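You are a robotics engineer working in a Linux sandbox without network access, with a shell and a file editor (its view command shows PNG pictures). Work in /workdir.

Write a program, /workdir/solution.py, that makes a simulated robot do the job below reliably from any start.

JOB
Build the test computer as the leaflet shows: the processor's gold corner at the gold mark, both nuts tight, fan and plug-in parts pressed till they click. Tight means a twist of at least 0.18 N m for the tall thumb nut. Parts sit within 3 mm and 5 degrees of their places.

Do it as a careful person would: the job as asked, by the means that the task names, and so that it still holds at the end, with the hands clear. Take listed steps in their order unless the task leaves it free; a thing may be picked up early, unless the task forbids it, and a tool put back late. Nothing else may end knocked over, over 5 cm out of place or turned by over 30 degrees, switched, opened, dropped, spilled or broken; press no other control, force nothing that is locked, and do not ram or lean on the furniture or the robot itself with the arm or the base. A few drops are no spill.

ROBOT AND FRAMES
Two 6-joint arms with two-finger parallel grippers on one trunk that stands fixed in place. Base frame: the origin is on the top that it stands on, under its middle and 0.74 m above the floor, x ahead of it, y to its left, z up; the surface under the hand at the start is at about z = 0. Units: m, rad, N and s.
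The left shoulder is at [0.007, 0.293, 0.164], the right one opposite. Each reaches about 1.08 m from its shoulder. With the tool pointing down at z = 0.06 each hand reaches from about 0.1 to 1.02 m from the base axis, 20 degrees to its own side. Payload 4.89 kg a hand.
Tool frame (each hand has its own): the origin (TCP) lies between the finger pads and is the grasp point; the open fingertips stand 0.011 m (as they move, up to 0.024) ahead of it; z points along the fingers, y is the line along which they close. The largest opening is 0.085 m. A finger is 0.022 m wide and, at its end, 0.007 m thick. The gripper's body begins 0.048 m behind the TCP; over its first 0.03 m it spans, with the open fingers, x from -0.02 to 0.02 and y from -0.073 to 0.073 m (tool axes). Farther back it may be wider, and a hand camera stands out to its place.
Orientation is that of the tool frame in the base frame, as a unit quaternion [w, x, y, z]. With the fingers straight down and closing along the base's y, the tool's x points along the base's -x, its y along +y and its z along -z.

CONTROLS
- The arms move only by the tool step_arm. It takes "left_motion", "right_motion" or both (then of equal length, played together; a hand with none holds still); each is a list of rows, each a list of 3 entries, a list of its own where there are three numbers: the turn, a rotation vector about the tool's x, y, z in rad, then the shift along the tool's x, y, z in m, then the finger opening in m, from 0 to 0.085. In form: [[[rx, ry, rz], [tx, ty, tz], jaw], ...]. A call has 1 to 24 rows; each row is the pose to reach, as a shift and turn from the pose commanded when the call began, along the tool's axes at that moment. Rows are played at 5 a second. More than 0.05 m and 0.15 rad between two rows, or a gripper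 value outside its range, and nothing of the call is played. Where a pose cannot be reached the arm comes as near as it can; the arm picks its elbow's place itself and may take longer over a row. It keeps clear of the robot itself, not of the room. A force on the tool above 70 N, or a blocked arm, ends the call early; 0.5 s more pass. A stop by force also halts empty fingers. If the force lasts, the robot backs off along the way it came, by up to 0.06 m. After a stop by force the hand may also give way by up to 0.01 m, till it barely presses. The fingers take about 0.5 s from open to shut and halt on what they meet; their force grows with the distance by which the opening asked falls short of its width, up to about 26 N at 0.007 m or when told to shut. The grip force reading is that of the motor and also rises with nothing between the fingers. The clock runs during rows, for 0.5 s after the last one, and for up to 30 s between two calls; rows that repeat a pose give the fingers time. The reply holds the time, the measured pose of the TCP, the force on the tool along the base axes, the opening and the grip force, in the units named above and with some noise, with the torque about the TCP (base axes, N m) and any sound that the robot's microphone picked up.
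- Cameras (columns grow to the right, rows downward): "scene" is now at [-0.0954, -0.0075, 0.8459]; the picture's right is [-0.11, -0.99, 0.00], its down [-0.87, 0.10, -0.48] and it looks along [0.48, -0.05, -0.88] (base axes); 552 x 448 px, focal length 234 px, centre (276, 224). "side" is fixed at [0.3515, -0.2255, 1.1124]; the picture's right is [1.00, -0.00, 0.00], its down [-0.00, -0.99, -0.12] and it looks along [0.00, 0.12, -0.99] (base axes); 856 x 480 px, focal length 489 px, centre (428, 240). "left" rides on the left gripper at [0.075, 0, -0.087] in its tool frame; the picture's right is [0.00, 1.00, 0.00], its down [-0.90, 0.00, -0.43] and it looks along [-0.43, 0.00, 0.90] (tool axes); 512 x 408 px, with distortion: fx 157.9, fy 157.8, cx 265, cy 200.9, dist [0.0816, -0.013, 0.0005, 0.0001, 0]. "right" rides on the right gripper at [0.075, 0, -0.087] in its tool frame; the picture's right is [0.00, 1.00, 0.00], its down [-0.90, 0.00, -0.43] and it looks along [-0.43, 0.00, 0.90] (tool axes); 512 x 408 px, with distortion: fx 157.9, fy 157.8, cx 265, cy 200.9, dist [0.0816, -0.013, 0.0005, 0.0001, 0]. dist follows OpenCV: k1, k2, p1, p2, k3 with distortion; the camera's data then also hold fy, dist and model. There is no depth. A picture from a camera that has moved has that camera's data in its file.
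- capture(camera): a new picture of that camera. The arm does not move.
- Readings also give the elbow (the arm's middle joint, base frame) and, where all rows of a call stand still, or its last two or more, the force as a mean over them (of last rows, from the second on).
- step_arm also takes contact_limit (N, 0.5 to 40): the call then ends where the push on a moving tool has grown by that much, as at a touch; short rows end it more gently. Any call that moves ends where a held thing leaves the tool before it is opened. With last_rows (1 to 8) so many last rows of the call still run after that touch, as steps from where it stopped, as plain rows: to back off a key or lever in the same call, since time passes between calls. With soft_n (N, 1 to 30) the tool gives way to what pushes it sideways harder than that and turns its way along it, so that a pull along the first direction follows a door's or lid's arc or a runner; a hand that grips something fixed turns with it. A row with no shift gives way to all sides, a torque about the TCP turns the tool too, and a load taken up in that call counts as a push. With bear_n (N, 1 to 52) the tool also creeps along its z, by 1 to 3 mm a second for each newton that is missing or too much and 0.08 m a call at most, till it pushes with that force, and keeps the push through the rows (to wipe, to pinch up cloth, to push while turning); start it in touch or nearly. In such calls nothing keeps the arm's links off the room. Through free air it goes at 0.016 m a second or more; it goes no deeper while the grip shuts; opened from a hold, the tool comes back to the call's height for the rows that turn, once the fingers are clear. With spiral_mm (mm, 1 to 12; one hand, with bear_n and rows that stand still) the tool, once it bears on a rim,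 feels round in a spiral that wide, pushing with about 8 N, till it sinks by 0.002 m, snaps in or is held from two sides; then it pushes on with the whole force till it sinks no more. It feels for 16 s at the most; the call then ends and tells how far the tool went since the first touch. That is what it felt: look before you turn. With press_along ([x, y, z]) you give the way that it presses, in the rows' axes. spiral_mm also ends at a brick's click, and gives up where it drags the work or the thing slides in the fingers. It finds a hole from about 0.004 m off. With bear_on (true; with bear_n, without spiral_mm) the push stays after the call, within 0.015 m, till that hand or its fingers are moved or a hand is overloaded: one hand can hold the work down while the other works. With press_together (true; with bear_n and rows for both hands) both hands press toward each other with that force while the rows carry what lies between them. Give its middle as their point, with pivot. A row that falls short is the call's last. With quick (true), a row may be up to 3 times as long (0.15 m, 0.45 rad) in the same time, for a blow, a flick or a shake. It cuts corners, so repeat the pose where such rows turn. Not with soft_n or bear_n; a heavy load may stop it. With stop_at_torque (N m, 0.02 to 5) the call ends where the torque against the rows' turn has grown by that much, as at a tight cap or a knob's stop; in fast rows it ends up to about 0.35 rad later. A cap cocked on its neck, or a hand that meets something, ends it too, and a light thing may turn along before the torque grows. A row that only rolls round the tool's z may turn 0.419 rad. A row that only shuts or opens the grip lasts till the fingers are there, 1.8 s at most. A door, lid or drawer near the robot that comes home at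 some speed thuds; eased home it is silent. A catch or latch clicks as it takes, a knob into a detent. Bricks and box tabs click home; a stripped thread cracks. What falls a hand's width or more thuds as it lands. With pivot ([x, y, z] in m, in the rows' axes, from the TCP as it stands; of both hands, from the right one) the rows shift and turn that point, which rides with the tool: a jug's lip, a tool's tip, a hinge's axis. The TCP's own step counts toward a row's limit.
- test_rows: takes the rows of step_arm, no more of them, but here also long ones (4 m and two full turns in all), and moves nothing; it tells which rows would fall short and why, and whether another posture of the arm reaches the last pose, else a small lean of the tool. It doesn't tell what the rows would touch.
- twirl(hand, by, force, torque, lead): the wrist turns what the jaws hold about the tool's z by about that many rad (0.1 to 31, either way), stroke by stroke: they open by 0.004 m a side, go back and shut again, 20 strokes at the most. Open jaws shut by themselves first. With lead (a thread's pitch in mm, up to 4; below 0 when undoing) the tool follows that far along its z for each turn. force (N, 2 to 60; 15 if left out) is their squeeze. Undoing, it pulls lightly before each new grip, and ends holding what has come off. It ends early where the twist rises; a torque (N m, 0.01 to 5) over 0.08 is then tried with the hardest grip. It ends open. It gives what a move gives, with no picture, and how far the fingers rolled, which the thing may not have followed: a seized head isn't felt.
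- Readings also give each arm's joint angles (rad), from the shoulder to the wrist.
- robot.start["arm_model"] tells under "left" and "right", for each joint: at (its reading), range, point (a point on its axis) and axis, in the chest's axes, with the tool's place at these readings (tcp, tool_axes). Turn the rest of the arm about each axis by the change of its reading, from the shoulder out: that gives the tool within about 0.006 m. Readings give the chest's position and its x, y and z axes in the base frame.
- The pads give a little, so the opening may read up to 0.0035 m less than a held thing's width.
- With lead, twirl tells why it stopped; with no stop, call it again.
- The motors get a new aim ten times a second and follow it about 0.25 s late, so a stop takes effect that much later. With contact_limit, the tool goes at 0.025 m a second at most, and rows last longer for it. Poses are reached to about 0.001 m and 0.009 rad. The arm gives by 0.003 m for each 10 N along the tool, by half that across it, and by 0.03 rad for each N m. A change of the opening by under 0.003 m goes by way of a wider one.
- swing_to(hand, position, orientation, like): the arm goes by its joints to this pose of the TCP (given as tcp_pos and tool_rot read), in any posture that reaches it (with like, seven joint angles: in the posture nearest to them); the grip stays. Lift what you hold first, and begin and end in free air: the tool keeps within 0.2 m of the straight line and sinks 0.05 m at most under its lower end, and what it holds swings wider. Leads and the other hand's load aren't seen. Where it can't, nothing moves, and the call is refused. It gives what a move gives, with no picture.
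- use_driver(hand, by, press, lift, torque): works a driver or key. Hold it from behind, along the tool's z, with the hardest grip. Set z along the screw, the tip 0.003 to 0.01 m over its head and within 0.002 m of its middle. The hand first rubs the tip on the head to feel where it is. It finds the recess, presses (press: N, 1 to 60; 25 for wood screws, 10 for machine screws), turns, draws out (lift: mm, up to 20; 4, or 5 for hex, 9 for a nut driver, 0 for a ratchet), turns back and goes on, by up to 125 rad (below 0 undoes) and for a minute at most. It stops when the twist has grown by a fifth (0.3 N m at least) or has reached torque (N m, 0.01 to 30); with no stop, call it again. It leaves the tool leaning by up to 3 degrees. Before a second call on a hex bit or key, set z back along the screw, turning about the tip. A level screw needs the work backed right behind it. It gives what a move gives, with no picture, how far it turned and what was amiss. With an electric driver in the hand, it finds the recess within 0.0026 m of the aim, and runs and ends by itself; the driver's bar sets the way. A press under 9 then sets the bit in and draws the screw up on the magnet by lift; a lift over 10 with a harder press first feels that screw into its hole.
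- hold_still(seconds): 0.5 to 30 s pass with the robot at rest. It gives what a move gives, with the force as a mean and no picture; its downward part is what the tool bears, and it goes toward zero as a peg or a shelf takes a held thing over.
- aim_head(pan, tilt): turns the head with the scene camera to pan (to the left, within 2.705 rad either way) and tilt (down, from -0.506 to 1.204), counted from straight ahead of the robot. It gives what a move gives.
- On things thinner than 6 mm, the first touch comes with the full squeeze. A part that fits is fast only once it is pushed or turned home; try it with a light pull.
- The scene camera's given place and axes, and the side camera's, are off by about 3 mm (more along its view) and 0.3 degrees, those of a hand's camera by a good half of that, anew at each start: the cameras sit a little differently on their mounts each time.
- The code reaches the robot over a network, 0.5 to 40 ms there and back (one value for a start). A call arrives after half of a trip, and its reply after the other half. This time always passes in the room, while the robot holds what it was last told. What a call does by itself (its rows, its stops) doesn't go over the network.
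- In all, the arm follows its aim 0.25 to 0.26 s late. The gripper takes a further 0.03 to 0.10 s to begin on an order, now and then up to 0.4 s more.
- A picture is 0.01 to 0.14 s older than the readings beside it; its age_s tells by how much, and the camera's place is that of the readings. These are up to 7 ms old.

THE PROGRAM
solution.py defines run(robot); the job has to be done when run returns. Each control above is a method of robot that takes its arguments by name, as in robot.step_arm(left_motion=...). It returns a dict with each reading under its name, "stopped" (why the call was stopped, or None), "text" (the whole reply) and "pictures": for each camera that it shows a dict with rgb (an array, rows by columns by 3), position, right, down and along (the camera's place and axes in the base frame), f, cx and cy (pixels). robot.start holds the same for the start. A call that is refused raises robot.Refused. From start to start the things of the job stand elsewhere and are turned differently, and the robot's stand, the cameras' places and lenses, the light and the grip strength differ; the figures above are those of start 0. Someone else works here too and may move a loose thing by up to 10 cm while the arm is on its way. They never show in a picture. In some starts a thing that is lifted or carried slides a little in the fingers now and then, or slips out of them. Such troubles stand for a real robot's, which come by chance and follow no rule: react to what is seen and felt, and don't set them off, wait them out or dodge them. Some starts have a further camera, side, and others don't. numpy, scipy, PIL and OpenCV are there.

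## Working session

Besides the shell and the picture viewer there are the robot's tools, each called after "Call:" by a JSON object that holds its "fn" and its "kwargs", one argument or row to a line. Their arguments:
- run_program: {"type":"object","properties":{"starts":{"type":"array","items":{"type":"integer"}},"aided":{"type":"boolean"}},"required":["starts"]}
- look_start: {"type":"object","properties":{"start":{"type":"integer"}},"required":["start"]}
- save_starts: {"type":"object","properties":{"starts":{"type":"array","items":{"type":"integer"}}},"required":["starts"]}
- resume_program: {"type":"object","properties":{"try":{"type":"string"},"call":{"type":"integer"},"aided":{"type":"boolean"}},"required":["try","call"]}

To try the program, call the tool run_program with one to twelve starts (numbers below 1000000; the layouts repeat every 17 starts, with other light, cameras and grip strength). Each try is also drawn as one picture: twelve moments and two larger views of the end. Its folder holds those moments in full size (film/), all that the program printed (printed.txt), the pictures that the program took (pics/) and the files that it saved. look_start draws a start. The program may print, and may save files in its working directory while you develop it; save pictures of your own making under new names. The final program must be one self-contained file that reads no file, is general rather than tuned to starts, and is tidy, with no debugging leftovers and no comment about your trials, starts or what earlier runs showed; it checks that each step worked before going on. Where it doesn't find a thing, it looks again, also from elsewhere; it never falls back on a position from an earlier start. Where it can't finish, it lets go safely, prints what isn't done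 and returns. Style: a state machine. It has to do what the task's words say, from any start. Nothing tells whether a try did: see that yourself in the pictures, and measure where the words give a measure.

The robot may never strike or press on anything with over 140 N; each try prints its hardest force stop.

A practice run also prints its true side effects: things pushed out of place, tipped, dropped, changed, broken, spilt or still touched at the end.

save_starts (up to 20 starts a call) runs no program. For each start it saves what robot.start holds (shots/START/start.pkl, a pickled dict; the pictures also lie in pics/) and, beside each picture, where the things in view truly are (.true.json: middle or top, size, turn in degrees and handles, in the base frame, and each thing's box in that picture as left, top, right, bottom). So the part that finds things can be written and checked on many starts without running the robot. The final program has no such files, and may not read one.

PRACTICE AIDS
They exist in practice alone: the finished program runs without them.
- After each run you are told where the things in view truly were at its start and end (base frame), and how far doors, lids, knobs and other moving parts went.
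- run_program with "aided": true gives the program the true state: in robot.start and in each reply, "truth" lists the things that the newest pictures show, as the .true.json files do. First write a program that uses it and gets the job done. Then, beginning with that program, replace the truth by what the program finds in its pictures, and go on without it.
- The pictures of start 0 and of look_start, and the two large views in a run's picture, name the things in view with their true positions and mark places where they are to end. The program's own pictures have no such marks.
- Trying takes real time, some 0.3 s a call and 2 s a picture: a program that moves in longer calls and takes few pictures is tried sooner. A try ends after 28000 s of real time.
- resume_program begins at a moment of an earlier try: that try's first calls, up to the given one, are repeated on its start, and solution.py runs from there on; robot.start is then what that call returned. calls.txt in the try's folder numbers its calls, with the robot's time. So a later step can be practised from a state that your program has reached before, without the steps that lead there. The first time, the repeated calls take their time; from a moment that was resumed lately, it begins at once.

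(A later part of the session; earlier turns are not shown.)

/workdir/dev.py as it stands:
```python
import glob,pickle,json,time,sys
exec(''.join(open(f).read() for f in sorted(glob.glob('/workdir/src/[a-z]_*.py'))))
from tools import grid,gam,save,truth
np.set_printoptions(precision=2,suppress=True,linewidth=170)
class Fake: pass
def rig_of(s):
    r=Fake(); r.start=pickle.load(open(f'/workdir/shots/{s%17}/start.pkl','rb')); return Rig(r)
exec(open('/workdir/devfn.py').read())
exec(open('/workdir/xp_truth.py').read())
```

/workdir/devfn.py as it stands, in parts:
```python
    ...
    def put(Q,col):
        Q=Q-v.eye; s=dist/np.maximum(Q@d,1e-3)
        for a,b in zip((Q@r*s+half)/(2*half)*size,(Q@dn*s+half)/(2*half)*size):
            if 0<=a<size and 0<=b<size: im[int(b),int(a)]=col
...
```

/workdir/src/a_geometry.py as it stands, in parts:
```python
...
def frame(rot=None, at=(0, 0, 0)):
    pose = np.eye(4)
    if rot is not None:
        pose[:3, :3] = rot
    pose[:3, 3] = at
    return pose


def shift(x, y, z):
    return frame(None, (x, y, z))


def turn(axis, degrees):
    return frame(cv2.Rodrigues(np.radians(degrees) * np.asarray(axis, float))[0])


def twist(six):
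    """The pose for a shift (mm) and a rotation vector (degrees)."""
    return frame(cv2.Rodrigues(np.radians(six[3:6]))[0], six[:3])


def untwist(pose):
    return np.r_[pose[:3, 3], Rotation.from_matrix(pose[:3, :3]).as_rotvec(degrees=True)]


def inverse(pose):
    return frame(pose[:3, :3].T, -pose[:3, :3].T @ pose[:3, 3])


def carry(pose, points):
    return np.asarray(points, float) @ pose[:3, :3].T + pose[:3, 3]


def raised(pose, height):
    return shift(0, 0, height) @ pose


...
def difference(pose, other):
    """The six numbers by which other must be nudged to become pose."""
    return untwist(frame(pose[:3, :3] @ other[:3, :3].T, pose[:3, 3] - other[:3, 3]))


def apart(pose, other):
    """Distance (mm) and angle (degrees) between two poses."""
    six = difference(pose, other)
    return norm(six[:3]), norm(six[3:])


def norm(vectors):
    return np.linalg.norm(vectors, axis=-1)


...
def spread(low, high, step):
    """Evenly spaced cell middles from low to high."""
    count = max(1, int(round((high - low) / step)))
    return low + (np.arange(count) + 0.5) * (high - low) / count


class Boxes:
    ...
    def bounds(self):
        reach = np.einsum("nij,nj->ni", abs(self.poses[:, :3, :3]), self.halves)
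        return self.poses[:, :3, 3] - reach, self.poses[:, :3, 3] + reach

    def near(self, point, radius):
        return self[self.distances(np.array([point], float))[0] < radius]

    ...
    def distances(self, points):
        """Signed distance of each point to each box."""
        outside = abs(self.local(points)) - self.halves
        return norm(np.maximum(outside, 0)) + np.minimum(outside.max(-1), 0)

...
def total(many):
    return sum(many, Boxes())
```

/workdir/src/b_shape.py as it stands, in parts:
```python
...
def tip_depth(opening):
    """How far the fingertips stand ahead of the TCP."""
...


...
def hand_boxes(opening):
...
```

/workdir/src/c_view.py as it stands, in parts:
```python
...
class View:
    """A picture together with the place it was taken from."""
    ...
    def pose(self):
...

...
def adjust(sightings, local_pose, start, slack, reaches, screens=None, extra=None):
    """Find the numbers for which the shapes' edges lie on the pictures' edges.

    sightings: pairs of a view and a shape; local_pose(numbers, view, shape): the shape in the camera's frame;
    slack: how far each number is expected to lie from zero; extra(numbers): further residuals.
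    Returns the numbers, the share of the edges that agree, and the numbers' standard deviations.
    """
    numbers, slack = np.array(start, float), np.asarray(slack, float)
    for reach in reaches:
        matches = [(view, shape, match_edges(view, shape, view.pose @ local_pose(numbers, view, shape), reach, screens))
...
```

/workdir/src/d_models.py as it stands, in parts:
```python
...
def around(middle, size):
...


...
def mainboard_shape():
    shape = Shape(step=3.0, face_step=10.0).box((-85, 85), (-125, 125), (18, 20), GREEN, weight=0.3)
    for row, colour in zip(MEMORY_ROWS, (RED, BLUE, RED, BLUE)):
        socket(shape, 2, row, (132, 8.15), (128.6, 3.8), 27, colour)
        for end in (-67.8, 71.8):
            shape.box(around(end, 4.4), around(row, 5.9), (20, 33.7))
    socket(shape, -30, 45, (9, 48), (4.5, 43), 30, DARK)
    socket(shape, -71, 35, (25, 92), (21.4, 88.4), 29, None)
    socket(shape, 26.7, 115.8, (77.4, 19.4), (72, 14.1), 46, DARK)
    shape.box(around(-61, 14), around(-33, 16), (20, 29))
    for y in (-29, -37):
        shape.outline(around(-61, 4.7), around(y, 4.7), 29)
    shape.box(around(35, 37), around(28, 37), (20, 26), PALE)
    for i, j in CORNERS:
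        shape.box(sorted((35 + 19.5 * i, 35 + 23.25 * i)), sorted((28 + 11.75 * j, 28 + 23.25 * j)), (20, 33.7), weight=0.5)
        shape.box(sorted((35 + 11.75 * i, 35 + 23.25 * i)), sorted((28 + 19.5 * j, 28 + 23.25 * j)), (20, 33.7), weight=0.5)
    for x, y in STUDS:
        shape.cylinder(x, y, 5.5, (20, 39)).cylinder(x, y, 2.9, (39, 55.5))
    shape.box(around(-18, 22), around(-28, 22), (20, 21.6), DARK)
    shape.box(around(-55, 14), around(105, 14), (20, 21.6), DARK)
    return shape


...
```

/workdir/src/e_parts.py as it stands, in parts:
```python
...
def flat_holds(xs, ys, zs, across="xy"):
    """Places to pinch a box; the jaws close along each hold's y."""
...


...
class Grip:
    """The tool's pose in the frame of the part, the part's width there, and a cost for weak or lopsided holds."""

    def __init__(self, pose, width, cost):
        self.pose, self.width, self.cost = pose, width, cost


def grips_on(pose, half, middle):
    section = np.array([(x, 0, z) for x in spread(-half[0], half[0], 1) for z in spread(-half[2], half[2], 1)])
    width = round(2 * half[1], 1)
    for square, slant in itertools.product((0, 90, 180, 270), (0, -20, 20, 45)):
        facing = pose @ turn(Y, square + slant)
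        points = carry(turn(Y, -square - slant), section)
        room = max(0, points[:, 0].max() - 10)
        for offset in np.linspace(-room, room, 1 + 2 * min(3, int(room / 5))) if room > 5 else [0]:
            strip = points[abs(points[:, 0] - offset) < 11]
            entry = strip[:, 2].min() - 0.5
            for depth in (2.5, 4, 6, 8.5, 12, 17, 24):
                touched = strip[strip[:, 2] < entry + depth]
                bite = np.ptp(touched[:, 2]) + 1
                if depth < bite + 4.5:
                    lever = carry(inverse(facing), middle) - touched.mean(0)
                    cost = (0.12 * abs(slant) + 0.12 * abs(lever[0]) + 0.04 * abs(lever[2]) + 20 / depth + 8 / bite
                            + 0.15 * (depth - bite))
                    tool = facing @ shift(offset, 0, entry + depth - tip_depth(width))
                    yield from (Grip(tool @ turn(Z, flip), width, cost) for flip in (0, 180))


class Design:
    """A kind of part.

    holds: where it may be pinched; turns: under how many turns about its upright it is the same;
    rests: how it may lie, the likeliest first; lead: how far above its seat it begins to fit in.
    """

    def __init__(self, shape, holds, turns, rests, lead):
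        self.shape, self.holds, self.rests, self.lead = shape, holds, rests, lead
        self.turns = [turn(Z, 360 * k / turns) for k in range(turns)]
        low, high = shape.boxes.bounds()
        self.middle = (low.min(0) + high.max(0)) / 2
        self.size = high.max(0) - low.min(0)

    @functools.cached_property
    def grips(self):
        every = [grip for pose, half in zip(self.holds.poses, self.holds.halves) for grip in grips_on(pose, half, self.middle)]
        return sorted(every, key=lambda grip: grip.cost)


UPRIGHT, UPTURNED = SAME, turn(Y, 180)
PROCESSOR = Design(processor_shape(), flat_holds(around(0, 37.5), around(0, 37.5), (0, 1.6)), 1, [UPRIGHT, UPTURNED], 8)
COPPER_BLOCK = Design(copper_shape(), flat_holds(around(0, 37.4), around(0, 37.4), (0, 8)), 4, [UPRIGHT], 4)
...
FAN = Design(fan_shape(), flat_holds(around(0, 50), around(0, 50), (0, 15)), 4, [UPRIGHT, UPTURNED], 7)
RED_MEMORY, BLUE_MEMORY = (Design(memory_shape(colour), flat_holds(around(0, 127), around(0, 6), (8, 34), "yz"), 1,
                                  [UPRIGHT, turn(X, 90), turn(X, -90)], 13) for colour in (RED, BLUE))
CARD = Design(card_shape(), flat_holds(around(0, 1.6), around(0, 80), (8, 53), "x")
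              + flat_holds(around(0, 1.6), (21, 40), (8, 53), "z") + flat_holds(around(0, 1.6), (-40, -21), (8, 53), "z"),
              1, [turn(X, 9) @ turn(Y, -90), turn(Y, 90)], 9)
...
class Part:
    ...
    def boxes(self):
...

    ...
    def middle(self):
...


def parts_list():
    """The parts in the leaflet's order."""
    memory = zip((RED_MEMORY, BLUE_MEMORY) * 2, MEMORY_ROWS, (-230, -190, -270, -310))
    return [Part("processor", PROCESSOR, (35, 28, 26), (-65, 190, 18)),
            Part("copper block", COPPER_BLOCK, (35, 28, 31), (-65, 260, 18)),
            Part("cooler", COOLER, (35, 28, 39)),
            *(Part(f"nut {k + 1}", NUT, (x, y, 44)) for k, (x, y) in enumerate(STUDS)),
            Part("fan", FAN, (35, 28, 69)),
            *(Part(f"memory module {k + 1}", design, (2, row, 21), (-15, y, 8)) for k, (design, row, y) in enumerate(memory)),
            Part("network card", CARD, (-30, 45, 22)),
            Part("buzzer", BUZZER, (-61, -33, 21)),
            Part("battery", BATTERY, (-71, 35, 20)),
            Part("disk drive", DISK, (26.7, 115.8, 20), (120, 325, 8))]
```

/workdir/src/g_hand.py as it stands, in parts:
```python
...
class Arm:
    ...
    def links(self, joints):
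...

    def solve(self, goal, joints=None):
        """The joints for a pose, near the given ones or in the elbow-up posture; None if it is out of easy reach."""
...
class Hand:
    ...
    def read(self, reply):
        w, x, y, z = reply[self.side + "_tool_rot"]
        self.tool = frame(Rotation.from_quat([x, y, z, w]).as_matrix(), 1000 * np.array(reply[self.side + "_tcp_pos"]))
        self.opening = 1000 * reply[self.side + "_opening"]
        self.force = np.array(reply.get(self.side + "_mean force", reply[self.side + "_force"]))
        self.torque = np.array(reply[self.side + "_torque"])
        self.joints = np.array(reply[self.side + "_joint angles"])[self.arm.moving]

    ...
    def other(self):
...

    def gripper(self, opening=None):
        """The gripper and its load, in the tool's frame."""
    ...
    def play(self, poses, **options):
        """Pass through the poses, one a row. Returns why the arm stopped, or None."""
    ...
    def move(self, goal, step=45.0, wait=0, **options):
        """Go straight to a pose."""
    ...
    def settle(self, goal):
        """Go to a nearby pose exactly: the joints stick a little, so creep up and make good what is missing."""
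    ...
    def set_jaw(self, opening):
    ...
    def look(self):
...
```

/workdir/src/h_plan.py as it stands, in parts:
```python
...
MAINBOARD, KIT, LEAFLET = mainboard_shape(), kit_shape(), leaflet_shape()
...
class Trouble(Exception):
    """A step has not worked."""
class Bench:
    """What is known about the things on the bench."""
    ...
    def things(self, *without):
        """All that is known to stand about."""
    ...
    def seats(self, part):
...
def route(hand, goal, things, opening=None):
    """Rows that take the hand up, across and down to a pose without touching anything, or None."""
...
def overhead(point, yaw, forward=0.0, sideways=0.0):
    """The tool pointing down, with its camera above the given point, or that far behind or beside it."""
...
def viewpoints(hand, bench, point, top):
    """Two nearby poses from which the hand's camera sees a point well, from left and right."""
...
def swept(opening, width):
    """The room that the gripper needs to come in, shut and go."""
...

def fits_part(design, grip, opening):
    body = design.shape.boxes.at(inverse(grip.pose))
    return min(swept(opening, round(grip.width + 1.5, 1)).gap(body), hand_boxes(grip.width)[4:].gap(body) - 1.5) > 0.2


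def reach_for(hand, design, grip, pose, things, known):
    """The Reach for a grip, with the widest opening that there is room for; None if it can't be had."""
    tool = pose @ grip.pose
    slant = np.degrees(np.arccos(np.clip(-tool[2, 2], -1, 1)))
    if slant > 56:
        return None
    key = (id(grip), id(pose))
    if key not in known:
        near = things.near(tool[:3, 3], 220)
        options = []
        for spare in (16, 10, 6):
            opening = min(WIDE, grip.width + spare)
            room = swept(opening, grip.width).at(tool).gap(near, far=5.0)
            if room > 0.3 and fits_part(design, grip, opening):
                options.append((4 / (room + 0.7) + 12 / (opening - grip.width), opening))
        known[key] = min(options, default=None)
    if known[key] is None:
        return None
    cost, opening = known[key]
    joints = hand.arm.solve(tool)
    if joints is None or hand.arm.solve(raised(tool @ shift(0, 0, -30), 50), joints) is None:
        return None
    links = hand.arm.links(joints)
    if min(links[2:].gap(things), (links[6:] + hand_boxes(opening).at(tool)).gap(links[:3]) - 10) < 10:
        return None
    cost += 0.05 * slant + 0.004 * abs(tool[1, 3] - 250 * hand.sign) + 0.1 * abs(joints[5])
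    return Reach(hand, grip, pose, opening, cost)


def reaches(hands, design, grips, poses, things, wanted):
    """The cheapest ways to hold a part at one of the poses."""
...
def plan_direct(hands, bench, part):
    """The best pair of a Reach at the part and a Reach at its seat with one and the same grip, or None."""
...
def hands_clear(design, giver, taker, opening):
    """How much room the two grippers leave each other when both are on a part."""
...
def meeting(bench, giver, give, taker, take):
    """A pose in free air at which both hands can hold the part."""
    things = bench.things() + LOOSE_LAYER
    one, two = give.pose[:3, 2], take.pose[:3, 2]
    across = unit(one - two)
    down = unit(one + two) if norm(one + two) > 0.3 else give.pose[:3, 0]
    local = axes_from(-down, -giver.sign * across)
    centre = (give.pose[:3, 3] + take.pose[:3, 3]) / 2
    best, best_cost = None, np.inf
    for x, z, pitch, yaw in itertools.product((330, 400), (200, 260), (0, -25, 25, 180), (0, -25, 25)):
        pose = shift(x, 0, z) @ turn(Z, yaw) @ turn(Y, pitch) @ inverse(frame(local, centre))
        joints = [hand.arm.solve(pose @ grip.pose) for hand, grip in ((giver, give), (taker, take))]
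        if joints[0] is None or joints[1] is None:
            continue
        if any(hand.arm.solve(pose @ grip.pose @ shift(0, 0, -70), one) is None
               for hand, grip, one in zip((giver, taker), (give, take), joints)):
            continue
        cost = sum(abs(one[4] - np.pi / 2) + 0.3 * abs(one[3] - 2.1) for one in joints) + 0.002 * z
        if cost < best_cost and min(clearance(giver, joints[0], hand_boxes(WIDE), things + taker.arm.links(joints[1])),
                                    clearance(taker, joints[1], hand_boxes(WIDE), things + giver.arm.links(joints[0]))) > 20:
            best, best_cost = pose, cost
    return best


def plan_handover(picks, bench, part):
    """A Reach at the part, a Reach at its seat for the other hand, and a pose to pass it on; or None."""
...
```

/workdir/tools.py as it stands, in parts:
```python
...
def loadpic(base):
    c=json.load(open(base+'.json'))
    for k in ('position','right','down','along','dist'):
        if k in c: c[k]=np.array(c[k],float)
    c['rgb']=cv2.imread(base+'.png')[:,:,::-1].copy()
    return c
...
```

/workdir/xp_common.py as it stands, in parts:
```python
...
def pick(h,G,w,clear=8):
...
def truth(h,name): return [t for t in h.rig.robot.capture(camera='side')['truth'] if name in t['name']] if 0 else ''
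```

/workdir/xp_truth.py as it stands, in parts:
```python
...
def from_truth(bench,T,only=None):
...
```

```bash
cd /workdir; sed -i 's/shape.box(around(35, 37), around(28, 37), (20, 26), PALE)/shape.box(around(35, 36.6), around(28, 36.6), (20, 26), PALE)/' src/d_models.py
cat > t2.py <<'EOF'
from dev import *
def dg(g): return 'w%.0f c%.1f tip%s z%s y%s'%(g.width,g.cost,carry(g.pose,[0,0,tip_depth(g.width)]).round(0),g.pose[:3,2].round(1),g.pose[:3,1].round(1))
rig=rig_of(0); b=Bench(); from_truth(b,truth(0))
for k in (10,11):
    for p in b.parts[:k]: p.pose=b.board@p.seat
    p=b.parts[k]; picks=reaches(rig.hands,p.design,p.design.grips,[p.pose],b.things(p),150)
    up=[g for g in p.design.grips if g.pose[2,2]<-.99]
    puts=reaches(rig.hands,p.design,up,b.seats(p),b.things(p),150)
    print(p.pose.round(2),len(picks),len(puts))
    G1=list({id(w.grip):w.grip for w in picks}.values()); G2=list({id(w.grip):w.grip for w in puts}.values())
    for g in G1[:10]:
        r=[hands_clear(p.design,g,h,h.width+10) for h in G2]; j=int(np.argmax(r)); print(dg(g),'|',dg(G2[j]),round(r[j],1))
EOF
python t2.py
```

```text
[[   0.14   -0.9     0.42  562.79]
 [   0.07   -0.42   -0.91 -386.52]
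 [   0.99    0.16    0.     12.91]
 [   0.      0.      0.      1.  ]] 22 148
w45 c10.9 tip[-2. 30. 30.] z[-0.9 -0.3  0. ] y[-0.  0. -1.] | w2 c1.7 tip[ 0.  0. 29.] z[ 0.  0. -1.] y[-1.  0.  0.] 6.0
w45 c10.9 tip[-2. 30. 30.] z[-0.9 -0.3  0. ] y[0. 0. 1.] | w2 c1.7 tip[ 0.  0. 29.] z[ 0.  0. -1.] y[-1.  0.  0.] 6.0
w45 c10.9 tip[-3. 27. 30.] z[-0.7 -0.7  0. ] y[-0.  0. -1.] | w2 c1.7 tip[ 0.  0. 29.] z[ 0.  0. -1.] y[-1.  0.  0.] 6.0
w45 c10.9 tip[-3. 27. 30.] z[-0.7 -0.7  0. ] y[0. 0. 1.] | w2 c1.7 tip[ 0.  0. 29.] z[ 0.  0. -1.] y[-1.  0.  0.] 6.0
w45 c10.9 tip[ -2. -30.  30.] z[-0.9  0.3 -0. ] y[ 0.  0. -1.] | w2 c1.7 tip[ 0.  0. 29.] z[ 0.  0. -1.] y[-1.  0.  0.] 6.0
w45 c13.5 tip[-0. 30. 30.] z[-0.9 -0.3  0. ] y[-0.  0. -1.] | w2 c1.7 tip[ 0.  0. 29.] z[ 0.  0. -1.] y[-1.  0.  0.] 6.0
w45 c10.9 tip[ -2. -30.  30.] z[-0.9  0.3 -0. ] y[0. 0. 1.] | w2 c1.7 tip[ 0.  0. 29.] z[ 0.  0. -1.] y[-1.  0.  0.] 6.0
w45 c12.1 tip[-1. 30. 30.] z[-0.7 -0.7  0. ] y[-0.  0. -1.] | w2 c1.7 tip[ 0.  0. 29.] z[ 0.  0. -1.] y[-1.  0.  0.] 6.0
w45 c12.1 tip[-1. 30. 30.] z[-0.7 -0.7  0. ] y[0. 0. 1.] | w2 c1.7 tip[ 0.  0. 29.] z[ 0.  0. -1.] y[-1.  0.  0.] 6.0
w45 c13.5 tip[-0. 30. 30.] z[-0.9 -0.3  0. ] y[0. 0. 1.] | w2 c1.7 tip[ 0.  0. 29.] z[ 0.  0. -1.] y[-1.  0.  0.] 6.0
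[[ -0.     0.45  -0.89 192.25]
 [ -0.    -0.89  -0.45  66.22]
 [ -1.     0.     0.     8.  ]
 [  0.     0.     0.     1.  ]] 38 48
w17 c8.4 tip[ 5.  0. 16.] z[1. 0. 0.] y[-0. -1.  0.] | w17 c7.4 tip[-0. -0. 19.] z[ 0.  0. -1.] y[-1.  0.  0.] -2.7
w17 c8.4 tip[ 5.  0. 16.] z[1. 0. 0.] y[0. 1. 0.] | w17 c7.4 tip[-0. -0. 19.] z[ 0.  0. -1.] y[-1.  0.  0.] -2.7
w17 c7.4 tip[ 2.  0. 16.] z[0.9 0.  0.3] y[-0. -1.  0.] | w17 c3.5 tip[ 0.  0. 14.] z[ 0.  0. -1.] y[-1.  0.  0.] -2.7
w17 c7.4 tip[ 2.  0. 16.] z[0.9 0.  0.3] y[0. 1. 0.] | w17 c3.5 tip[ 0.  0. 14.] z[ 0.  0. -1.] y[-1.  0.  0.] -2.7
w17 c7.5 tip[ 2.  0. 15.] z[ 0.9  0.  -0.3] y[0. 1. 0.] | w17 c7.4 tip[-0. -0. 19.] z[ 0.  0. -1.] y[-1.  0.  0.] -2.7
w17 c9.8 tip[ 3.  0. 16.] z[1. 0. 0.] y[-0. -1.  0.] | w17 c7.4 tip[-0. -0. 19.] z[ 0.  0. -1.] y[-1.  0.  0.] -2.7
w17 c9.8 tip[ 3.  0. 16.] z[1. 0. 0.] y[0. 1. 0.] | w17 c7.4 tip[-0. -0. 19.] z[ 0.  0. -1.] y[-1.  0.  0.] -2.7
w17 c9.3 tip[ 1.  0. 16.] z[0.9 0.  0.3] y[-0. -1.  0.] | w17 c3.5 tip[ 0.  0. 14.] z[ 0.  0. -1.] y[-1.  0.  0.] -2.7
w17 c9.3 tip[ 1.  0. 16.] z[0.9 0.  0.3] y[0. 1. 0.] | w17 c3.5 tip[ 0.  0. 14.] z[ 0.  0. -1.] y[-1.  0.  0.] -2.7
w17 c10.0 tip[ 1.  0. 15.] z[ 0.9  0.  -0.3] y[0. 1. 0.] | w17 c7.4 tip[-0. -0. 19.] z[ 0.  0. -1.] y[-1.  0.  0.] -2.7
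```

```bash
cd /workdir; python - <<'EOF'
s=open('src/e_parts.py').read()
a=s.index('def grips_on'); b=s.index('class Design')
s=s[:a]+'''def grips_on(pose, half, middle):
    section = np.array([(x, 0, z) for x in spread(-half[0], half[0], 1) for z in spread(-half[2], half[2], 1)])
    width = round(2 * half[1], 1)
    for square, slant in itertools.product((0, 90, 180, 270), (0, -20, 20, 45)):
        facing = pose @ turn(Y, square + slant)
        points = carry(turn(Y, -square - slant), section)
        side = points[:, 0].max()
        offsets = list(np.linspace(10 - side, side - 10, 1 + 2 * min(3, int((side - 10) / 5)))) if side > 15 else [0]
        for offset in offsets + ([-side - 5, side + 5] if 4 < side < 15 else []):
            strip = points[abs(points[:, 0] - offset) < 11]
            entry = strip[:, 2].min() - 0.5
            for depth in (2.5, 4, 6, 8.5, 12, 17, 24):
                touched = strip[strip[:, 2] < entry + depth]
                breadth, _, bite = np.ptp(touched, axis=0) + 1
                if depth < bite + 4.5:
                    lever = carry(inverse(facing), middle) - touched.mean(0)
                    cost = (0.12 * abs(slant) + 0.12 * abs(lever[0]) + 0.04 * abs(lever[2]) + 20 / depth + 4 / bite
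                            + 15 / np.hypot(breadth, bite) + 0.15 * (depth - bite))
                    tool = facing @ shift(offset, 0, entry + depth - tip_depth(width))
                    yield from (Grip(tool @ turn(Z, flip), width, pose[:3, 3], cost) for flip in (0, 180))


'''+s[b:]
s=s.replace('''    """The tool's pose in the frame of the part, the part's width there, and a cost for weak or lopsided holds."""

    def __init__(self, pose, width, cost):
        self.pose, self.width, self.cost = pose, width, cost''','''    """The tool's pose in the part's frame, the width and middle of what it pinches, and a cost for weak or lopsided holds."""

    def __init__(self, pose, width, core, cost):
        self.pose, self.width, self.core, self.cost = pose, width, core, cost''')
s=s.replace('''flat_holds(around(0, 127), around(0, 6), (8, 34), "yz"), 1,
''','''flat_holds(around(0, 127), around(0, 6), (8, 34), "y")
                                  + flat_holds(around(0, 127), around(0, 4), (0, 34), "z"), 1,
''')
s=s.replace('(21, 40), (8, 53), "z")','(25, 40), (8, 53), "z")').replace('(-40, -21), (8, 53), "z")','(-40, -25), (8, 53), "z")')
open('src/e_parts.py','w').write(s)
s=open('src/h_plan.py').read()
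a=s.index('def fits_part'); b=s.index('def reach_for')
s=s[:a]+'''def fits_part(design, grip, opening):
    body = design.shape.boxes.at(inverse(grip.pose))
    rest = body[design.shape.boxes.distances(np.array([grip.core]))[0] > 0]
    return swept(opening, round(grip.width + 1.5, 1)).gap(rest) > 0.2 and hand_boxes(grip.width)[4:].gap(body) > 1.5


'''+s[b:]
open('src/h_plan.py','w').write(s)
EOF
cat > t2.py <<'EOF'
from dev import *
rig=rig_of(0)
for h in rig.hands:
    for tilt in (0,30,45,60):
        print(h.side,tilt,[h.arm.solve(shift(350,0,220)@turn(X,-tilt*h.sign)@turn(Z,yaw)@DOWN) for yaw in (0,90)])
EOF
python t2.py
```

```text
left 0 [array([0.7 , 0.05, 1.85, 1.9 , 1.57, 0.7 ]), array([0.7 , 0.05, 1.85, 1.9 , 1.57, 2.27])]
left 30 [array([ 0.47, -0.12,  2.17,  2.31,  1.11,  0.53]), array([ 0.47, -0.12,  2.17,  2.31,  1.11,  2.11])]
left 45 [array([ 0.35, -0.13,  2.32,  2.52,  0.84,  0.48]), array([ 0.35, -0.13,  2.32,  2.52,  0.84,  2.05])]
left 60 [array([ 0.24, -0.07,  2.45,  2.79,  0.57,  0.46]), array([ 0.25, -0.07,  2.45,  2.79,  0.57,  2.03])]
right 0 [array([0.7 , 0.05, 1.85, 1.9 , 1.57, 0.7 ]), array([ 0.7 ,  0.05,  1.85,  1.9 ,  1.57, -0.87])]
right 30 [array([ 0.47, -0.12,  2.17,  2.31,  1.11,  0.53]), array([ 0.47, -0.12,  2.17,  2.31,  1.11, -1.04])]
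right 45 [array([ 0.35, -0.13,  2.32,  2.52,  0.84,  0.48]), array([ 0.35, -0.13,  2.32,  2.52,  0.84, -1.09])]
right 60 [array([ 0.24, -0.07,  2.46,  2.78,  0.57,  0.46]), array([ 0.24, -0.07,  2.46,  2.78,  0.57, -1.11])]
```

```bash
cd /workdir; cat > t2.py <<'EOF'
from dev import *
def dg(g): return 'w%.0f c%.1f tip%s z%s y%s'%(g.width,g.cost,carry(g.pose,[0,0,tip_depth(g.width)]).round(0),g.pose[:3,2].round(1),g.pose[:3,1].round(1))
rig=rig_of(0); b=Bench(); from_truth(b,truth(0))
_c=clearance
def clearance(*a):
    r=_c(*a); print(round(r,1),end=' '); return r
import dev; dev.clearance=clearance
for k in (10,11):
    for p in b.parts[:k]: p.pose=b.board@p.seat
    p=b.parts[k]; picks=reaches(rig.hands,p.design,p.design.grips,[p.pose],b.things(p),150)
    up=[g for g in p.design.grips if g.pose[2,2]<-.99]
    puts=reaches(rig.hands,p.design,up,b.seats(p),b.things(p),150)
    G1=list({id(w.grip):w.grip for w in picks}.values()); G2=list({id(w.grip):w.grip for w in puts}.values())
    for g in G1[:30]:
        r=[hands_clear(p.design,g,h,h.width+10) for h in G2]; j=int(np.argmax(r))
        if r[j]>1: print(dg(g),'|',dg(G2[j]),round(r[j],1)); print(meeting(b,rig.right,g,rig.left,G2[j])); break
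EOF
python t2.py
```

```text
w45 c11.4 tip[-5. 33. 30.] z[-1.  0. -0.] y[ 0.  0. -1.] | w2 c3.2 tip[ -0. -10.  29.] z[ 0.  0. -1.] y[-1.  0.  0.] 6.0
20.0 20.0 20.0 20.0 20.0 20.0 20.0 20.0 20.0 20.0 20.0 20.0 20.0 20.0 20.0 20.0 20.0 20.0 20.0 20.0 20.0 20.0 20.0 20.0 20.0 20.0 20.0 20.0 20.0 20.0 20.0 20.0 20.0 20.0 20.0 20.0 20.0 20.0 20.0 20.0 20.0 20.0 20.0 20.0 20.0 20.0 20.0 20.0 20.0 20.0 20.0 20.0 20.0 20.0 20.0 20.0 20.0 20.0 20.0 20.0 20.0 20.0 20.0 20.0 None
w17 c8.4 tip[5. 0. 3.] z[1. 0. 0.] y[-0. -1.  0.] | w17 c9.7 tip[-0. -0. 19.] z[ 0.  0. -1.] y[-1.   0.3  0. ] 4.5
20.0 20.0 20.0 20.0 20.0 20.0 20.0 20.0 20.0 20.0 20.0 20.0 20.0 20.0 20.0 20.0 20.0 20.0 20.0 20.0 20.0 20.0 20.0 20.0 20.0 20.0 20.0 20.0 20.0 20.0 20.0 20.0 20.0 20.0 20.0 20.0 20.0 20.0 20.0 20.0 20.0 20.0 20.0 20.0 20.0 20.0 20.0 20.0 None
```

```bash
cd /workdir; sed -i 's/things + giver.arm.links(joints\[0\]))) > 20:/things + giver.arm.links(joints[0]))) > 15:/' src/h_plan.py
cat >> src/c_view.py <<'EOF'


def fit(shape, pose, views, slack, reaches, screens=None, pivot=None):
    """The pose near the given one at which a shape's edges match the views, and how well they agree.

    The slack is along the axes of the pivot; by default those are the base's axes at the shape's middle.
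    """
    pivot = frame(None, carry(pose, shape.edges[:, :3].mean(0))) if pivot is None else pivot
    rest = inverse(pivot) @ pose
    seen_from = {view: inverse(view.pose) @ pivot for view in views}
    numbers, agreement, _ = adjust([(view, shape) for view in views], lambda six, view, _: seen_from[view] @ twist(six) @ rest,
                                   np.zeros(6), slack, reaches, screens)
    return pivot @ twist(numbers) @ rest, agreement
EOF
cat > src/i_cell.py <<'EOF'


# ----------------------------------------------------------------------------
# Moving and looking
# ----------------------------------------------------------------------------

FLAT = np.array([1, 1, 0.01, 0.01, 0.01, 0.3])


class Cell:
    """The robot at its bench: it goes about safely and keeps its knowledge of the bench up to date."""

    def __init__(self, robot):
        self.rig, self.bench = Rig(robot), Bench()
        self.hands = self.rig.hands

    def go(self, hand, goal, opening=None):
        rows = route(hand, goal, self.bench.things(), opening)
        if rows is None:
            raise Trouble(f"no free way for the {hand.side} hand")
        if opening is not None:
            hand.jaw = opening
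        if hand.play(rows):
            raise Trouble(f"the {hand.side} hand was stopped on its way")

    def park(self, hand):
        home = shift(330, 330 * hand.sign, 260) @ DOWN
        if max(apart(hand.aim, home)) > 5:
            self.go(hand, home)

    def look_from(self, hand, poses):
        views = []
        for pose in poses:
            self.go(hand, pose, None if hand.part else WIDE)
            views.append(hand.look())
        return views

    def free(self, hand, pose):
        joints = hand.arm.solve(pose)
        return joints is not None and clearance(hand, joints, hand.gripper(WIDE), self.bench.things()) > 15

    def overview_poses(self, hand):
        """A zigzag over the hand's half of the bench, from the middle outward."""
        poses = []
        for k, y in enumerate(range(50, 500, 100)):
            ahead = 110 if (k + (hand.sign > 0)) % 2 else -50
            options = (overhead(carry(self.bench.kit, (x, y * hand.sign, 170)), yaw * hand.sign)
                       for yaw in (-90, 0) for x in (ahead, ahead + 40, ahead + 80, ahead - 40, ahead + 120))
            poses += itertools.islice((pose for pose in options if self.free(hand, pose)), 1)
        return poses

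    def board_poses(self, hand):
        """Views of the mainboard from three sides."""
        return [overhead(carry(self.bench.board, (x, y * hand.sign, 105)), yaw * hand.sign, 15)
                for x, y, yaw in ((0, -45, 80), (-20, 0, 0), (0, 45, -90))]

    def calibrate(self, views):
        """Find at once where the mainboard lies and how the cameras sit on the hands."""
        board, mounts = self.bench.board, {hand: hand.mount for hand in self.hands}

        def board_at(numbers):
            return board @ twist(numbers[:6])

        def mount_at(numbers, hand):
            return mounts[hand] @ twist(numbers[6:12] if hand.sign > 0 else numbers[12:])

        numbers, agreement, _ = adjust([(view, MAINBOARD) for view in views],
                                       lambda numbers, view, _: inverse(view.tool @ mount_at(numbers, view.hand)) @ board_at(numbers),
                                       np.zeros(18), np.r_[5 * FLAT, [2, 2, 2, 0.2, 0.2, 0.2] * 2], (4, 3, 2, 1.5, 1.2, 1.2))
        self.bench.board = board_at(numbers)
        for hand in self.hands:
            hand.mount = mount_at(numbers, hand)
        return agreement
EOF
cat > xp_log.py <<'EOF'

import pickle,time,traceback
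cv2.setNumThreads(1)
np.set_printoptions(precision=1,suppress=True,linewidth=200)
LOG=[]; TAG=['']; TRUTH=[None]
STD=('time_s','_tcp_pos','_tool_rot','_force','_torque','_opening','_joint','_elbow','joints allow','chest ','head pan','mean force')
_call=Rig.call
def call(self,control,**a):
    r=_call(self,control,**a); self.last=r
    h=self.left if ('left_motion' in a or a.get('hand')=='left') else self.right
    extra=[l for l in r['text'].split('\n') if not any(k in l.split(':')[0] for k in STD)]
    self.n=getattr(self,'n',0)+1
    if extra or self.loud: print('  #%d'%self.n,control,'t',r['time_s'],h.tool[:3,3],'F',h.force,'T',h.torque.round(2).tolist(),'open %.1f'%h.opening,extra or '',{k:r[k] for k in r if 'sound' in k or 'hear' in k} or '')
    return r
Rig.call=call; Rig.loud=False
_View=View.__init__
def _vinit(self,picture,hand,tool,arms):
    _View(self,picture,hand,tool,arms); rig=hand.rig; rig.n=getattr(rig,'n',0)+1
    cell=getattr(rig,'cell',None)
    LOG.append(dict(tag=TAG[0],n=rig.n,side=hand.side,picture={k:v for k,v in picture.items() if k!='truth'},tool=tool,hands={h.side:dict(tool=h.tool,opening=h.opening,joints=h.joints,mount=h.mount,part=h.part and h.part.name,carried=h.carried) for h in rig.hands},
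      truth=getattr(rig,'truth',None),bench=cell and dict(kit=cell.bench.kit,board=cell.bench.board,leaflet=cell.bench.leaflet,poses=[p.pose for p in cell.bench.parts],fitted=[p.fitted for p in cell.bench.parts])))
View.__init__=_vinit
class Spy:
    def __init__(self,robot): self.r=robot
    def __getattr__(self,k): return getattr(self.r,k)
    def capture(self,**a):
        r=self.r.capture(**a); self.rig.truth=r.get('truth'); return r
_Cell=Cell.__init__
def _cinit(self,robot):
    spy=Spy(robot); _Cell(self,spy); spy.rig=self.rig; self.rig.cell=self
Cell.__init__=_cinit
def dump(cell): pickle.dump(dict(log=LOG,start={k:v for k,v in cell.rig.robot.start.items() if k!='pictures'},mounts={h.side:h.mount for h in cell.hands},board=cell.bench.board),open('log.pkl','wb'))
EOF
cat >> devfn.py <<'EOF'
def load(run):
    """views of a logged run, with the final calibration"""
    d=pickle.load(open(glob.glob(f'/workdir/runs/{run}/log.pkl')[0],'rb')); r=Fake(); r.start=d['start']; rig=Rig(r); V=[]
    for l in d['log']:
        for h in rig.hands:
            s=l['hands'][h.side]; h.tool=h.aim=s['tool']; h.opening=s['opening']; h.joints=s['joints']; h.mount=d['mounts'][h.side]
        h=getattr(rig,l['side']); v=View(l['picture'],h,l['tool'],h.other.arm.links(h.other.joints)+h.arm.links(h.joints)[:4]); v.tag=l['tag']; v.log=l; V.append(v)
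    return V,rig,d
def bench_of(v):
    b=Bench(); s=v.log['bench']; b.kit,b.board,b.leaflet=s['kit'],s['board'],s['leaflet']
    for p,T,f in zip(b.parts,s['poses'],s['fitted']): p.pose=T; p.fitted=f
    return b
EOF
cat > xp2.py <<'EOF'

def first_looks(cell):
    TAG[0]='first'
    for h in sorted(cell.hands,key=lambda h:-abs(h.aim[1,3])):
        h.move(raised(h.aim,max(0,300-h.aim[2,3]))); h.move(shift(300,190*h.sign,300)@DOWN)
    return [h.look() for h in cell.hands]
def prepare(cell,T):
    first_looks(cell); b=cell.bench; from_truth(b,T); cal=[]
    for h in cell.hands:
        cell.park(h.other); TAG[0]='board'; cal+=cell.look_from(h,cell.board_poses(h)); TAG[0]='survey'; cell.look_from(h,cell.overview_poses(h))
    a=cell.calibrate(cal); print('cal %.2f'%a,untwist(inverse(b.kit)@b.board).round(2).tolist(),[untwist(inverse(MOUNT)@h.mount).round(2).tolist() for h in cell.hands])
def inspect(cell,p,hand=None):
    for k in range(3):
        for h in [hand] if hand else sorted(cell.hands,key=lambda h:-h.sign*p.middle[1]):
            P=viewpoints(h,cell.bench,p.middle,p.boxes.bounds()[1][:,2].max())
            if P: break
        else: raise Trouble('no viewpoint')
        cell.park(h.other); TAG[0]=p.name; V=cell.look_from(h,P); old=p.middle; from_truth(cell.bench,cell.rig.truth,p)
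        if norm(old-p.middle)<6: return V
        print(p.name,'moved',old,p.middle)
def multifit(cell,p,V):
    D=p.design; scr=cell.bench.things(p).near(p.middle,120); C=frame(None,p.middle); R=[]
    yaws=(0,90,180,270) if D in (BUZZER,CARD) else (0,)
    tilts=[SAME]+([turn([np.cos(a),np.sin(a),0],13) for a in np.arange(0,6.2,.8)] if D is FAN else [])
    for y in yaws:
        for t in tilts: R.append(fit(D.shape,C@t@turn(Z,y)@inverse(C)@p.pose,V,(4,4,4,8,8,8),(5,4,3,2,1.5,1.2),scr))
    T,a=max(R,key=lambda r:r[1]); print(p.name,'fit %.2f'%a,difference(T,p.pose)); p.pose=T
def show(cell,h,p):
    """views of the held part from the other camera"""
    o=h.other; G=shift(370,0,230)@DOWN
    for k,(yaw,tilt) in enumerate(((0,0),(90,0),(-90,0),(0,60))):
        try:
            T=shift(370,20*h.sign,230)@turn(X,-tilt*h.sign)@turn(Z,yaw*h.sign)@DOWN; cell.go(h,T)
            if k==0: cell.go(o,shift(370+65,-110*h.sign,235)@turn(X,55*h.sign)@DOWN)
            TAG[0]='show '+p.name; o.look()
        except Trouble as e: print(e)
    cell.park(o)
def inhand(cell,h,tag):
    TAG[0]=tag+' '+h.part.name; v=h.look(); T,a=fit(h.part.design.shape,v.tool@h.carried,[v],(2,.3,2,1,3,1),(3,2,1.5,1.2),None,v.tool@shift(0,0,tip_depth(h.opening)-4))
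    print('  inhand',tag,'%.2f'%a,difference(inverse(v.tool)@T,h.carried)); return v,inverse(v.tool)@T
def take(cell,p,w):
    h=w.hand; cell.park(h.other); cell.go(h,w.tool@shift(0,0,-45),w.opening); TAG[0]='pre '+p.name; v=h.look()
    T,a=fit(p.design.shape,p.pose,[v],(1,1,.3,1,1,1),(3,2,1.5,1.2),cell.bench.things(p).near(p.middle,120)); print('  pre %.2f'%a,difference(T,p.pose))
    if h.move(w.tool@shift(0,0,-4),8,contact_limit=8): raise Trouble('blocked')
    h.settle(w.tool); h.set_jaw(0); print('  gripped',h.side,'%.1f/%.1f'%(h.opening,w.grip.width),h.force,difference(h.tool,w.tool))
    if abs(h.opening-w.grip.width)>4 : raise Trouble('missed')
    h.part=p; h.carried=inverse(w.grip.pose); p.pose=None; h.move(raised(h.aim,40),6); inhand(cell,h,'lift')
def handover(cell,p,pick,put,M):
    g,t=pick.hand,put.hand; cell.go(g,M@pick.grip.pose); G=g.tool@g.carried@put.grip.pose
    cell.go(t,G@shift(0,0,-60),min(WIDE,put.grip.width+10)); TAG[0]='meet '+p.name; V=[t.look(),g.look()]
    T,a=fit(p.design.shape,g.tool@g.carried,V,(2,2,2,4,4,4),(3,2,1.5,1.2)); print('  meet %.2f'%a,difference(T,g.tool@g.carried)); G=T@put.grip.pose
    s=t.move(G@shift(0,0,-4),8,contact_limit=8); t.settle(G); print('  met',s,difference(t.tool,G),t.force,g.force); t.set_jaw(0); print('  shut',t.opening,t.force,g.force)
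    t.part=p; t.carried=inverse(put.grip.pose); g.part=None; g.set_jaw(pick.grip.width+8); g.move(g.aim@shift(0,0,-60),15); TAG[0]='met '+p.name; g.look(); cell.park(g)
def probe(h,G,fr,lim):
    out=[]; z=fr
    while z>-25:
        h.move(raised(G,z),wait=2); out.append('%.0f/%.1f/%.0f'%(z,h.tool[2,3]-G[2,3],h.force[2])+(str(h.force[:2].round().tolist()) if max(abs(h.force[:2]))>2.5 else ''))
        if h.force[2]>lim or 'click' in h.rig.last['text']: break
        z-=1 if h.force[2]<8 else 2
    print('  probe',' '.join(out))
def put_in(cell,p,w):
    h=w.hand; D=p.design; b=cell.bench; cell.go(h,raised(w.tool,D.lead+25)); v,C=inhand(cell,h,'hover')
    T,a=fit(MAINBOARD,b.board,[v],FLAT,(2,1.5,1.2),h.gripper()[-len(D.shape.boxes):].at(v.tool)+total(q.boxes for q in b.parts if q.fitted)); print('  board %.2f'%a,difference(T,b.board))
    G=T@inverse(b.board)@w.pose@inverse(h.carried if D is BUZZER else C); b.board=T
    h.move(raised(G,D.lead+6),6); h.settle(raised(G,D.lead+2))
    s=h.move(raised(G,-1),2,contact_limit=4); print('  guarded',s,difference(h.tool,G),h.force)
    probe(h,G,h.tool[2,3]-G[2,3],8 if D in (PROCESSOR,COPPER_BLOCK,COOLER,NUT) else 42)
    rest=raised(G,h.tool[2,3]-G[2,3]); h.move(rest,1,wait=2); print('  relaxed',difference(h.tool,G),h.force)
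    if D is NUT: screw(cell,h,G)
    elif D not in (PROCESSOR,COPPER_BLOCK,COOLER):
        h.move(raised(rest,2),1,wait=2); print('  pull',difference(h.tool,G),h.force); h.move(rest,1)
    h.set_jaw(w.grip.width+6 if D is not NUT else 34); h.part=None; p.pose=w.pose; p.fitted=True; h.move(raised(h.aim,45),10); TAG[0]='done '+p.name; v=h.look()
    T,a=fit(D.shape,p.pose,[v],(1,1,2,1,1,1),(3,2,1.5,1.2),b.things(p).near(p.middle,120)); print('  done %.2f'%a,difference(T,p.pose),[(t['centre'],t['yaw'],t['tilt']) for t in cell.rig.truth if norm(np.array(t['centre'])*1e3-p.middle)<9])
def screw(cell,h,G):
    s=h.arm.axes[5]@h.arm.tool[:3,2]; t0=h.rig.last['time_s']
    def roll(a,**k):
        n=int(np.ceil(abs(a)/.41)); A=h.aim; return h.play([A@turn(Z,np.degrees(a*i/n)) for i in range(1,n+1)],**k)
    for k in range(5):
        h.set_jaw(34); roll((-2.9*s-h.joints[5])*s); h.set_jaw(0); st=roll(5.8,stop_at_torque=.15); print('  stroke',st,h.force,h.torque.round(2).tolist(),difference(h.tool,G)[:3]); h.aim=h.aim; h.move(raised(h.aim,-.92))
        if st: break
    print('  t',h.rig.last['time_s']-t0)
    for k in range(3):
        r=h.rig.call('twirl',hand=h.side,by=12,force=15,torque=0.25,lead=1.0); h.aim=h.tool; h.jaw=min(85,h.opening)
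        if r['stopped']: break
def run(robot):
    cell=Cell(robot); b=cell.bench
    import os; s=int(os.getcwd().split('start')[-1])
    T=pickle.load(open('/workdir/truths.pkl','rb'))[s%17]
    try:
        prepare(cell,T)
        for p in b.parts:
            try:
                if s!=0:
                    if p.holder is None: inspect(cell,p)
                    continue
                V=inspect(cell,p); multifit(cell,p,V); r,c=plan_direct(cell.hands,b,p)
                if not r: r,c=plan_handover(reaches(cell.hands,p.design,p.design.grips,[p.pose],b.things(p),150),b,p)
                take(cell,p,r[0])
                if p.name in('memory module 1','network card','cooler','fan','battery','disk drive','buzzer','processor'): show(cell,r[0].hand,p)
                if len(r)>2: handover(cell,p,*r)
                put_in(cell,p,r[1])
            except Trouble as e:
                print(p.name,'TROUBLE',e)
                for h in cell.hands:
                    if h.part: raise
    finally: dump(cell)
EOF
python - <<'EOF'
from tools import *
pickle.dump([truth(s) for s in range(17)],open('truths.pkl','wb'))
EOF
cat > fake.py <<'EOF'
"""kinematic dry run"""
from dev import *
import os
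class Robot:
    def __init__(s,n):
        s.start=pickle.load(open(f'/workdir/shots/{n%17}/start.pkl','rb')); s.r={k:v for k,v in s.start.items() if k!='pictures'}; s.g=Rig(s); s.T=truth(n%17); s.r['text']=''
    def step_arm(s,**a):
        for h in s.g.hands:
            rows=a.get(h.side+'_motion')
            if not rows: continue
            assert len(rows)<=24; A=h.aim; prev=A
            for r,t,j in rows:
                P=A@twist(np.r_[np.array(t)*1e3,np.degrees(r)]); d,an=apart(P,prev); assert d<=50 and (an<=8.59 or d<.01 and an<24),(d,an); prev=P
                q=h.arm.solve(P,h.joints)
                if q is None: print('IK?')
                else: h.joints=q
            h.aim=P; x,y,z,w=Rotation.from_matrix(P[:3,:3]).as_quat(); s.r[h.side+'_tcp_pos']=P[:3,3]/1e3; s.r[h.side+'_tool_rot']=[w,x,y,z]; s.r[h.side+'_opening']=j or s.width/1e3
            s.r[h.side+'_joint angles']=np.insert(h.joints,2,0); s.r['time_s']+=.5+.2*len(rows)
        return dict(s.r)
    def twirl(s,**a): return dict(s.r,stopped='x')
    def capture(s,camera):
        h=getattr(s.g,camera); P=h.aim@MOUNT; p=dict(s.start['pictures'][camera]); p['rgb']=p['rgb']*0+100; p['position']=P[:3,3]/1e3; p['right'],p['down'],p['along']=P[:3,:3].T
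        return dict(pictures={camera:p},truth=s.T)
if __name__=='__main__':
    exec(open('xp_log.py').read()+open('xp2.py').read().replace('h=w.hand; cell.park','h=w.hand; cell.rig.robot.r.width=w.grip.width; cell.park').replace('def probe(h,G,fr,lim):','def probe(h,G,fr,lim):\n    return'))
    for n in map(int,sys.argv[1:]):
        os.makedirs(f'/tmp/f/start{n}',exist_ok=True); os.chdir(f'/tmp/f/start{n}'); r=Robot(n); t=time.time(); LOG.clear(); run(r); print(n,'sim',r.r['time_s'],'pics',len(LOG),'cpu',time.time()-t)
EOF
python fake.py 0 2>&1 | grep -v '^  ' | tail -30; python fake.py 1 2 3 4 5 6 7 8 9 10 11 12 13 14 15 16 2>&1 | grep -v '^cal' | tail -40
```

```text
cal 0.00 [0.0, 0.0, -0.0, 0.0, -0.0, 0.0] [[-0.0, 0.0, 0.0, -0.0, -0.0, -0.0], [0.0, 0.0, 0.0, -0.0, 0.0, 0.0]]
processor fit 0.00 [ 0. -0. -0.  0. -0. -0.]
copper block fit 0.00 [ 0. -0.  0. -0. -0. -0.]
cooler fit 0.00 [ 0. -0. -0. -0.  0. -0.]
nut 1 fit 0.00 [ 0. -0.  0.  0.  0.  0.]
nut 2 fit 0.00 [ 0.  0.  0. -0.  0.  0.]
fan fit 0.00 [ 0.   1.7  0.2 13.   0.   0. ]
memory module 1 fit 0.00 [-0. -0.  0.  0.  0. -0.]
memory module 2 fit 0.00 [-0. -0.  0.  0.  0. -0.]
memory module 3 fit 0.00 [-0. -0.  0.  0.  0. -0.]
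memory module 4 fit 0.00 [-0. -0.  0.  0.  0. -0.]
network card fit 0.00 [-0.  0. -0. -0. -0. -0.]
buzzer fit 0.00 [ 0.  0. -0. -0.  0. -0.]
battery fit 0.00 [-0.  0.  0.  0.  0. -0.]
disk drive fit 0.00 [ 0. -0.  0. -0. -0. -0.]
0 sim 653.4999999999992 pics 140 cpu 44.66467237472534
  #2 step_arm t 2.8 [ 300. -190.  300.] F [-0.1 -0.4 -0.6] T [-0.03, 0.0, 0.0] open 85.0 [''] 
  #3 step_arm t 3.5 [556.2  72.2 311.8] F [-0.7 -0.3  0.2] T [0.0, 0.02, 0.0] open 85.0 [''] 
  #4 step_arm t 5.4 [300. 190. 300.] F [-0.7 -0.3  0.2] T [0.0, 0.02, 0.0] open 85.0 [''] 
  #7 step_arm t 6.7 [ 330. -330.  260.] F [-0.1 -0.4 -0.6] T [-0.03, 0.0, 0.0] open 85.0 [''] 
  #8 step_arm t 9.2 [340.4 -70.9 105. ] F [-0.7 -0.3  0.2] T [0.0, 0.02, 0.0] open 85.0 [''] 
  #10 step_arm t 11.7 [370. -85. 105.] F [-0.7 -0.3  0.2] T [0.0, 0.02, 0.0] open 85.0 [''] 
  #12 step_arm t 14.399999999999999 [ 330. -100.  105.] F [-0.7 -0.3  0.2] T [0.0, 0.02, 0.0] open 85.0 [''] 
  #14 step_arm t 15.499999999999998 [ 440. -110.  170.] F [-0.7 -0.3  0.2] T [0.0, 0.02, 0.0] open 85.0 [''] 
  #16 step_arm t 17.0 [280. -10. 170.] F [-0.7 -0.3  0.2] T [0.0, 0.02, 0.0] open 85.0 [''] 
  #18 step_arm t 18.5 [440.  90. 170.] F [-0.7 -0.3  0.2] T [0.0, 0.02, 0.0] open 85.0 [''] 
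  #20 step_arm t 20.0 [280. 190. 170.] F [-0.7 -0.3  0.2] T [0.0, 0.02, 0.0] open 85.0 [''] 
  #22 step_arm t 21.5 [440. 290. 170.] F [-0.7 -0.3  0.2] T [0.0, 0.02, 0.0] open 85.0 [''] 
  #24 step_arm t 24.2 [330. 330. 260.] F [-0.7 -0.3  0.2] T [0.0, 0.02, 0.0] open 85.0 [''] 
  #25 step_arm t 26.7 [340.4 -99.1 105. ] F [-0.1 -0.4 -0.6] T [-0.03, 0.0, 0.0] open 85.0 [''] 
  #27 step_arm t 29.2 [370. -85. 105.] F [-0.1 -0.4 -0.6] T [-0.03, 0.0, 0.0] open 85.0 [''] 
  #29 step_arm t 31.9 [330. -70. 105.] F [-0.1 -0.4 -0.6] T [-0.03, 0.0, 0.0] open 85.0 [''] 
  #31 step_arm t 32.8 [280. -60. 170.] F [-0.1 -0.4 -0.6] T [-0.03, 0.0, 0.0] open 85.0 [''] 
  #33 step_arm t 34.3 [ 440. -160.  170.] F [-0.1 -0.4 -0.6] T [-0.03, 0.0, 0.0] open 85.0 [''] 
  #35 step_arm t 35.8 [ 280. -260.  170.] F [-0.1 -0.4 -0.6] T [-0.03, 0.0, 0.0] open 85.0 [''] 
  #37 step_arm t 37.3 [ 440. -360.  170.] F [-0.1 -0.4 -0.6] T [-0.03, 0.0, 0.0] open 85.0 [''] 
  #39 step_arm t 38.8 [ 320. -460.  170.] F [-0.1 -0.4 -0.6] T [-0.03, 0.0, 0.0] open 85.0 [''] 
  #41 step_arm t 41.5 [ 330. -330.  260.] F [-0.1 -0.4 -0.6] T [-0.03, 0.0, 0.0] open 85.0 [''] 
  #42 step_arm t 43.0 [274.3 336.   82.5] F [-0.7 -0.3  0.2] T [0.0, 0.02, 0.0] open 85.0 [''] 
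  #44 step_arm t 44.1 [214.3 232.   82.5] F [-0.7 -0.3  0.2] T [0.0, 0.02, 0.0] open 85.0 [''] 
  #46 step_arm t 46.4 [554.3  77.   91. ] F [-0.7 -0.3  0.2] T [0.0, 0.02, 0.0] open 85.0 [''] 
  #48 step_arm t 47.5 [494.3 -27.   91. ] F [-0.7 -0.3  0.2] T [0.0, 0.02, 0.0] open 85.0 [''] 
  #50 step_arm t 49.0 [456.  149.7  91. ] F [-0.7 -0.3  0.2] T [0.0, 0.02, 0.0] open 85.0 [''] 
  #52 step_arm t 50.1 [352.   89.7  91. ] F [-0.7 -0.3  0.2] T [0.0, 0.02, 0.0] open 85.0 [''] 
  #54 step_arm t 51.4 [365.3 153.   76.5] F [-0.7 -0.3  0.2] T [0.0, 0.02, 0.0] open 85.0 [''] 
  #56 step_arm t 54.1 [425.3 257.   76.5] F [-0.7 -0.3  0.2] T [0.0, 0.02, 0.0] open 85.0 [''] 
  #58 step_arm t 56.0 [330. 330. 260.] F [-0.7 -0.3  0.2] T [0.0, 0.02, 0.0] open 85.0 [''] 
  #59 step_arm t 58.3 [ 507. -312.   75.] F [-0.1 -0.4 -0.6] T [-0.03, 0.0, 0.0] open 85.0 [''] 
  #61 step_arm t 59.4 [ 507. -432.   75.] F [-0.1 -0.4 -0.6] T [-0.03, 0.0, 0.0] open 85.0 [''] 
  #63 step_arm t 61.3 [ 330. -330.  260.] F [-0.1 -0.4 -0.6] T [-0.03, 0.0, 0.0] open 85.0 [''] 
  #64 step_arm t 65.39999999999999 [460.  118.3  60.5] F [-0.7 -0.3  0.2] T [0.0, 0.02, 0.0] open 85.0 [''] 
  #66 step_arm t 66.49999999999999 [564.  178.3  60.5] F [-0.7 -0.3  0.2] T [0.0, 0.02, 0.0] open 85.0 [''] 
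  #68 step_arm t 70.59999999999998 [330. 330. 260.] F [-0.7 -0.3  0.2] T [0.0, 0.02, 0.0] open 85.0 [''] 
  #69 step_arm t 72.89999999999998 [ 520.  -423.    71.5] F [-0.1 -0.4 -0.6] T [-0.03, 0.0, 0.0] open 85.0 [''] 
  #71 step_arm t 73.99999999999997 [ 520.  -543.    71.5] F [-0.1 -0.4 -0.6] T [-0.03, 0.0, 0.0] open 85.0 [''] 
16 sim 73.99999999999997 pics 32 cpu 4.159218072891235
```

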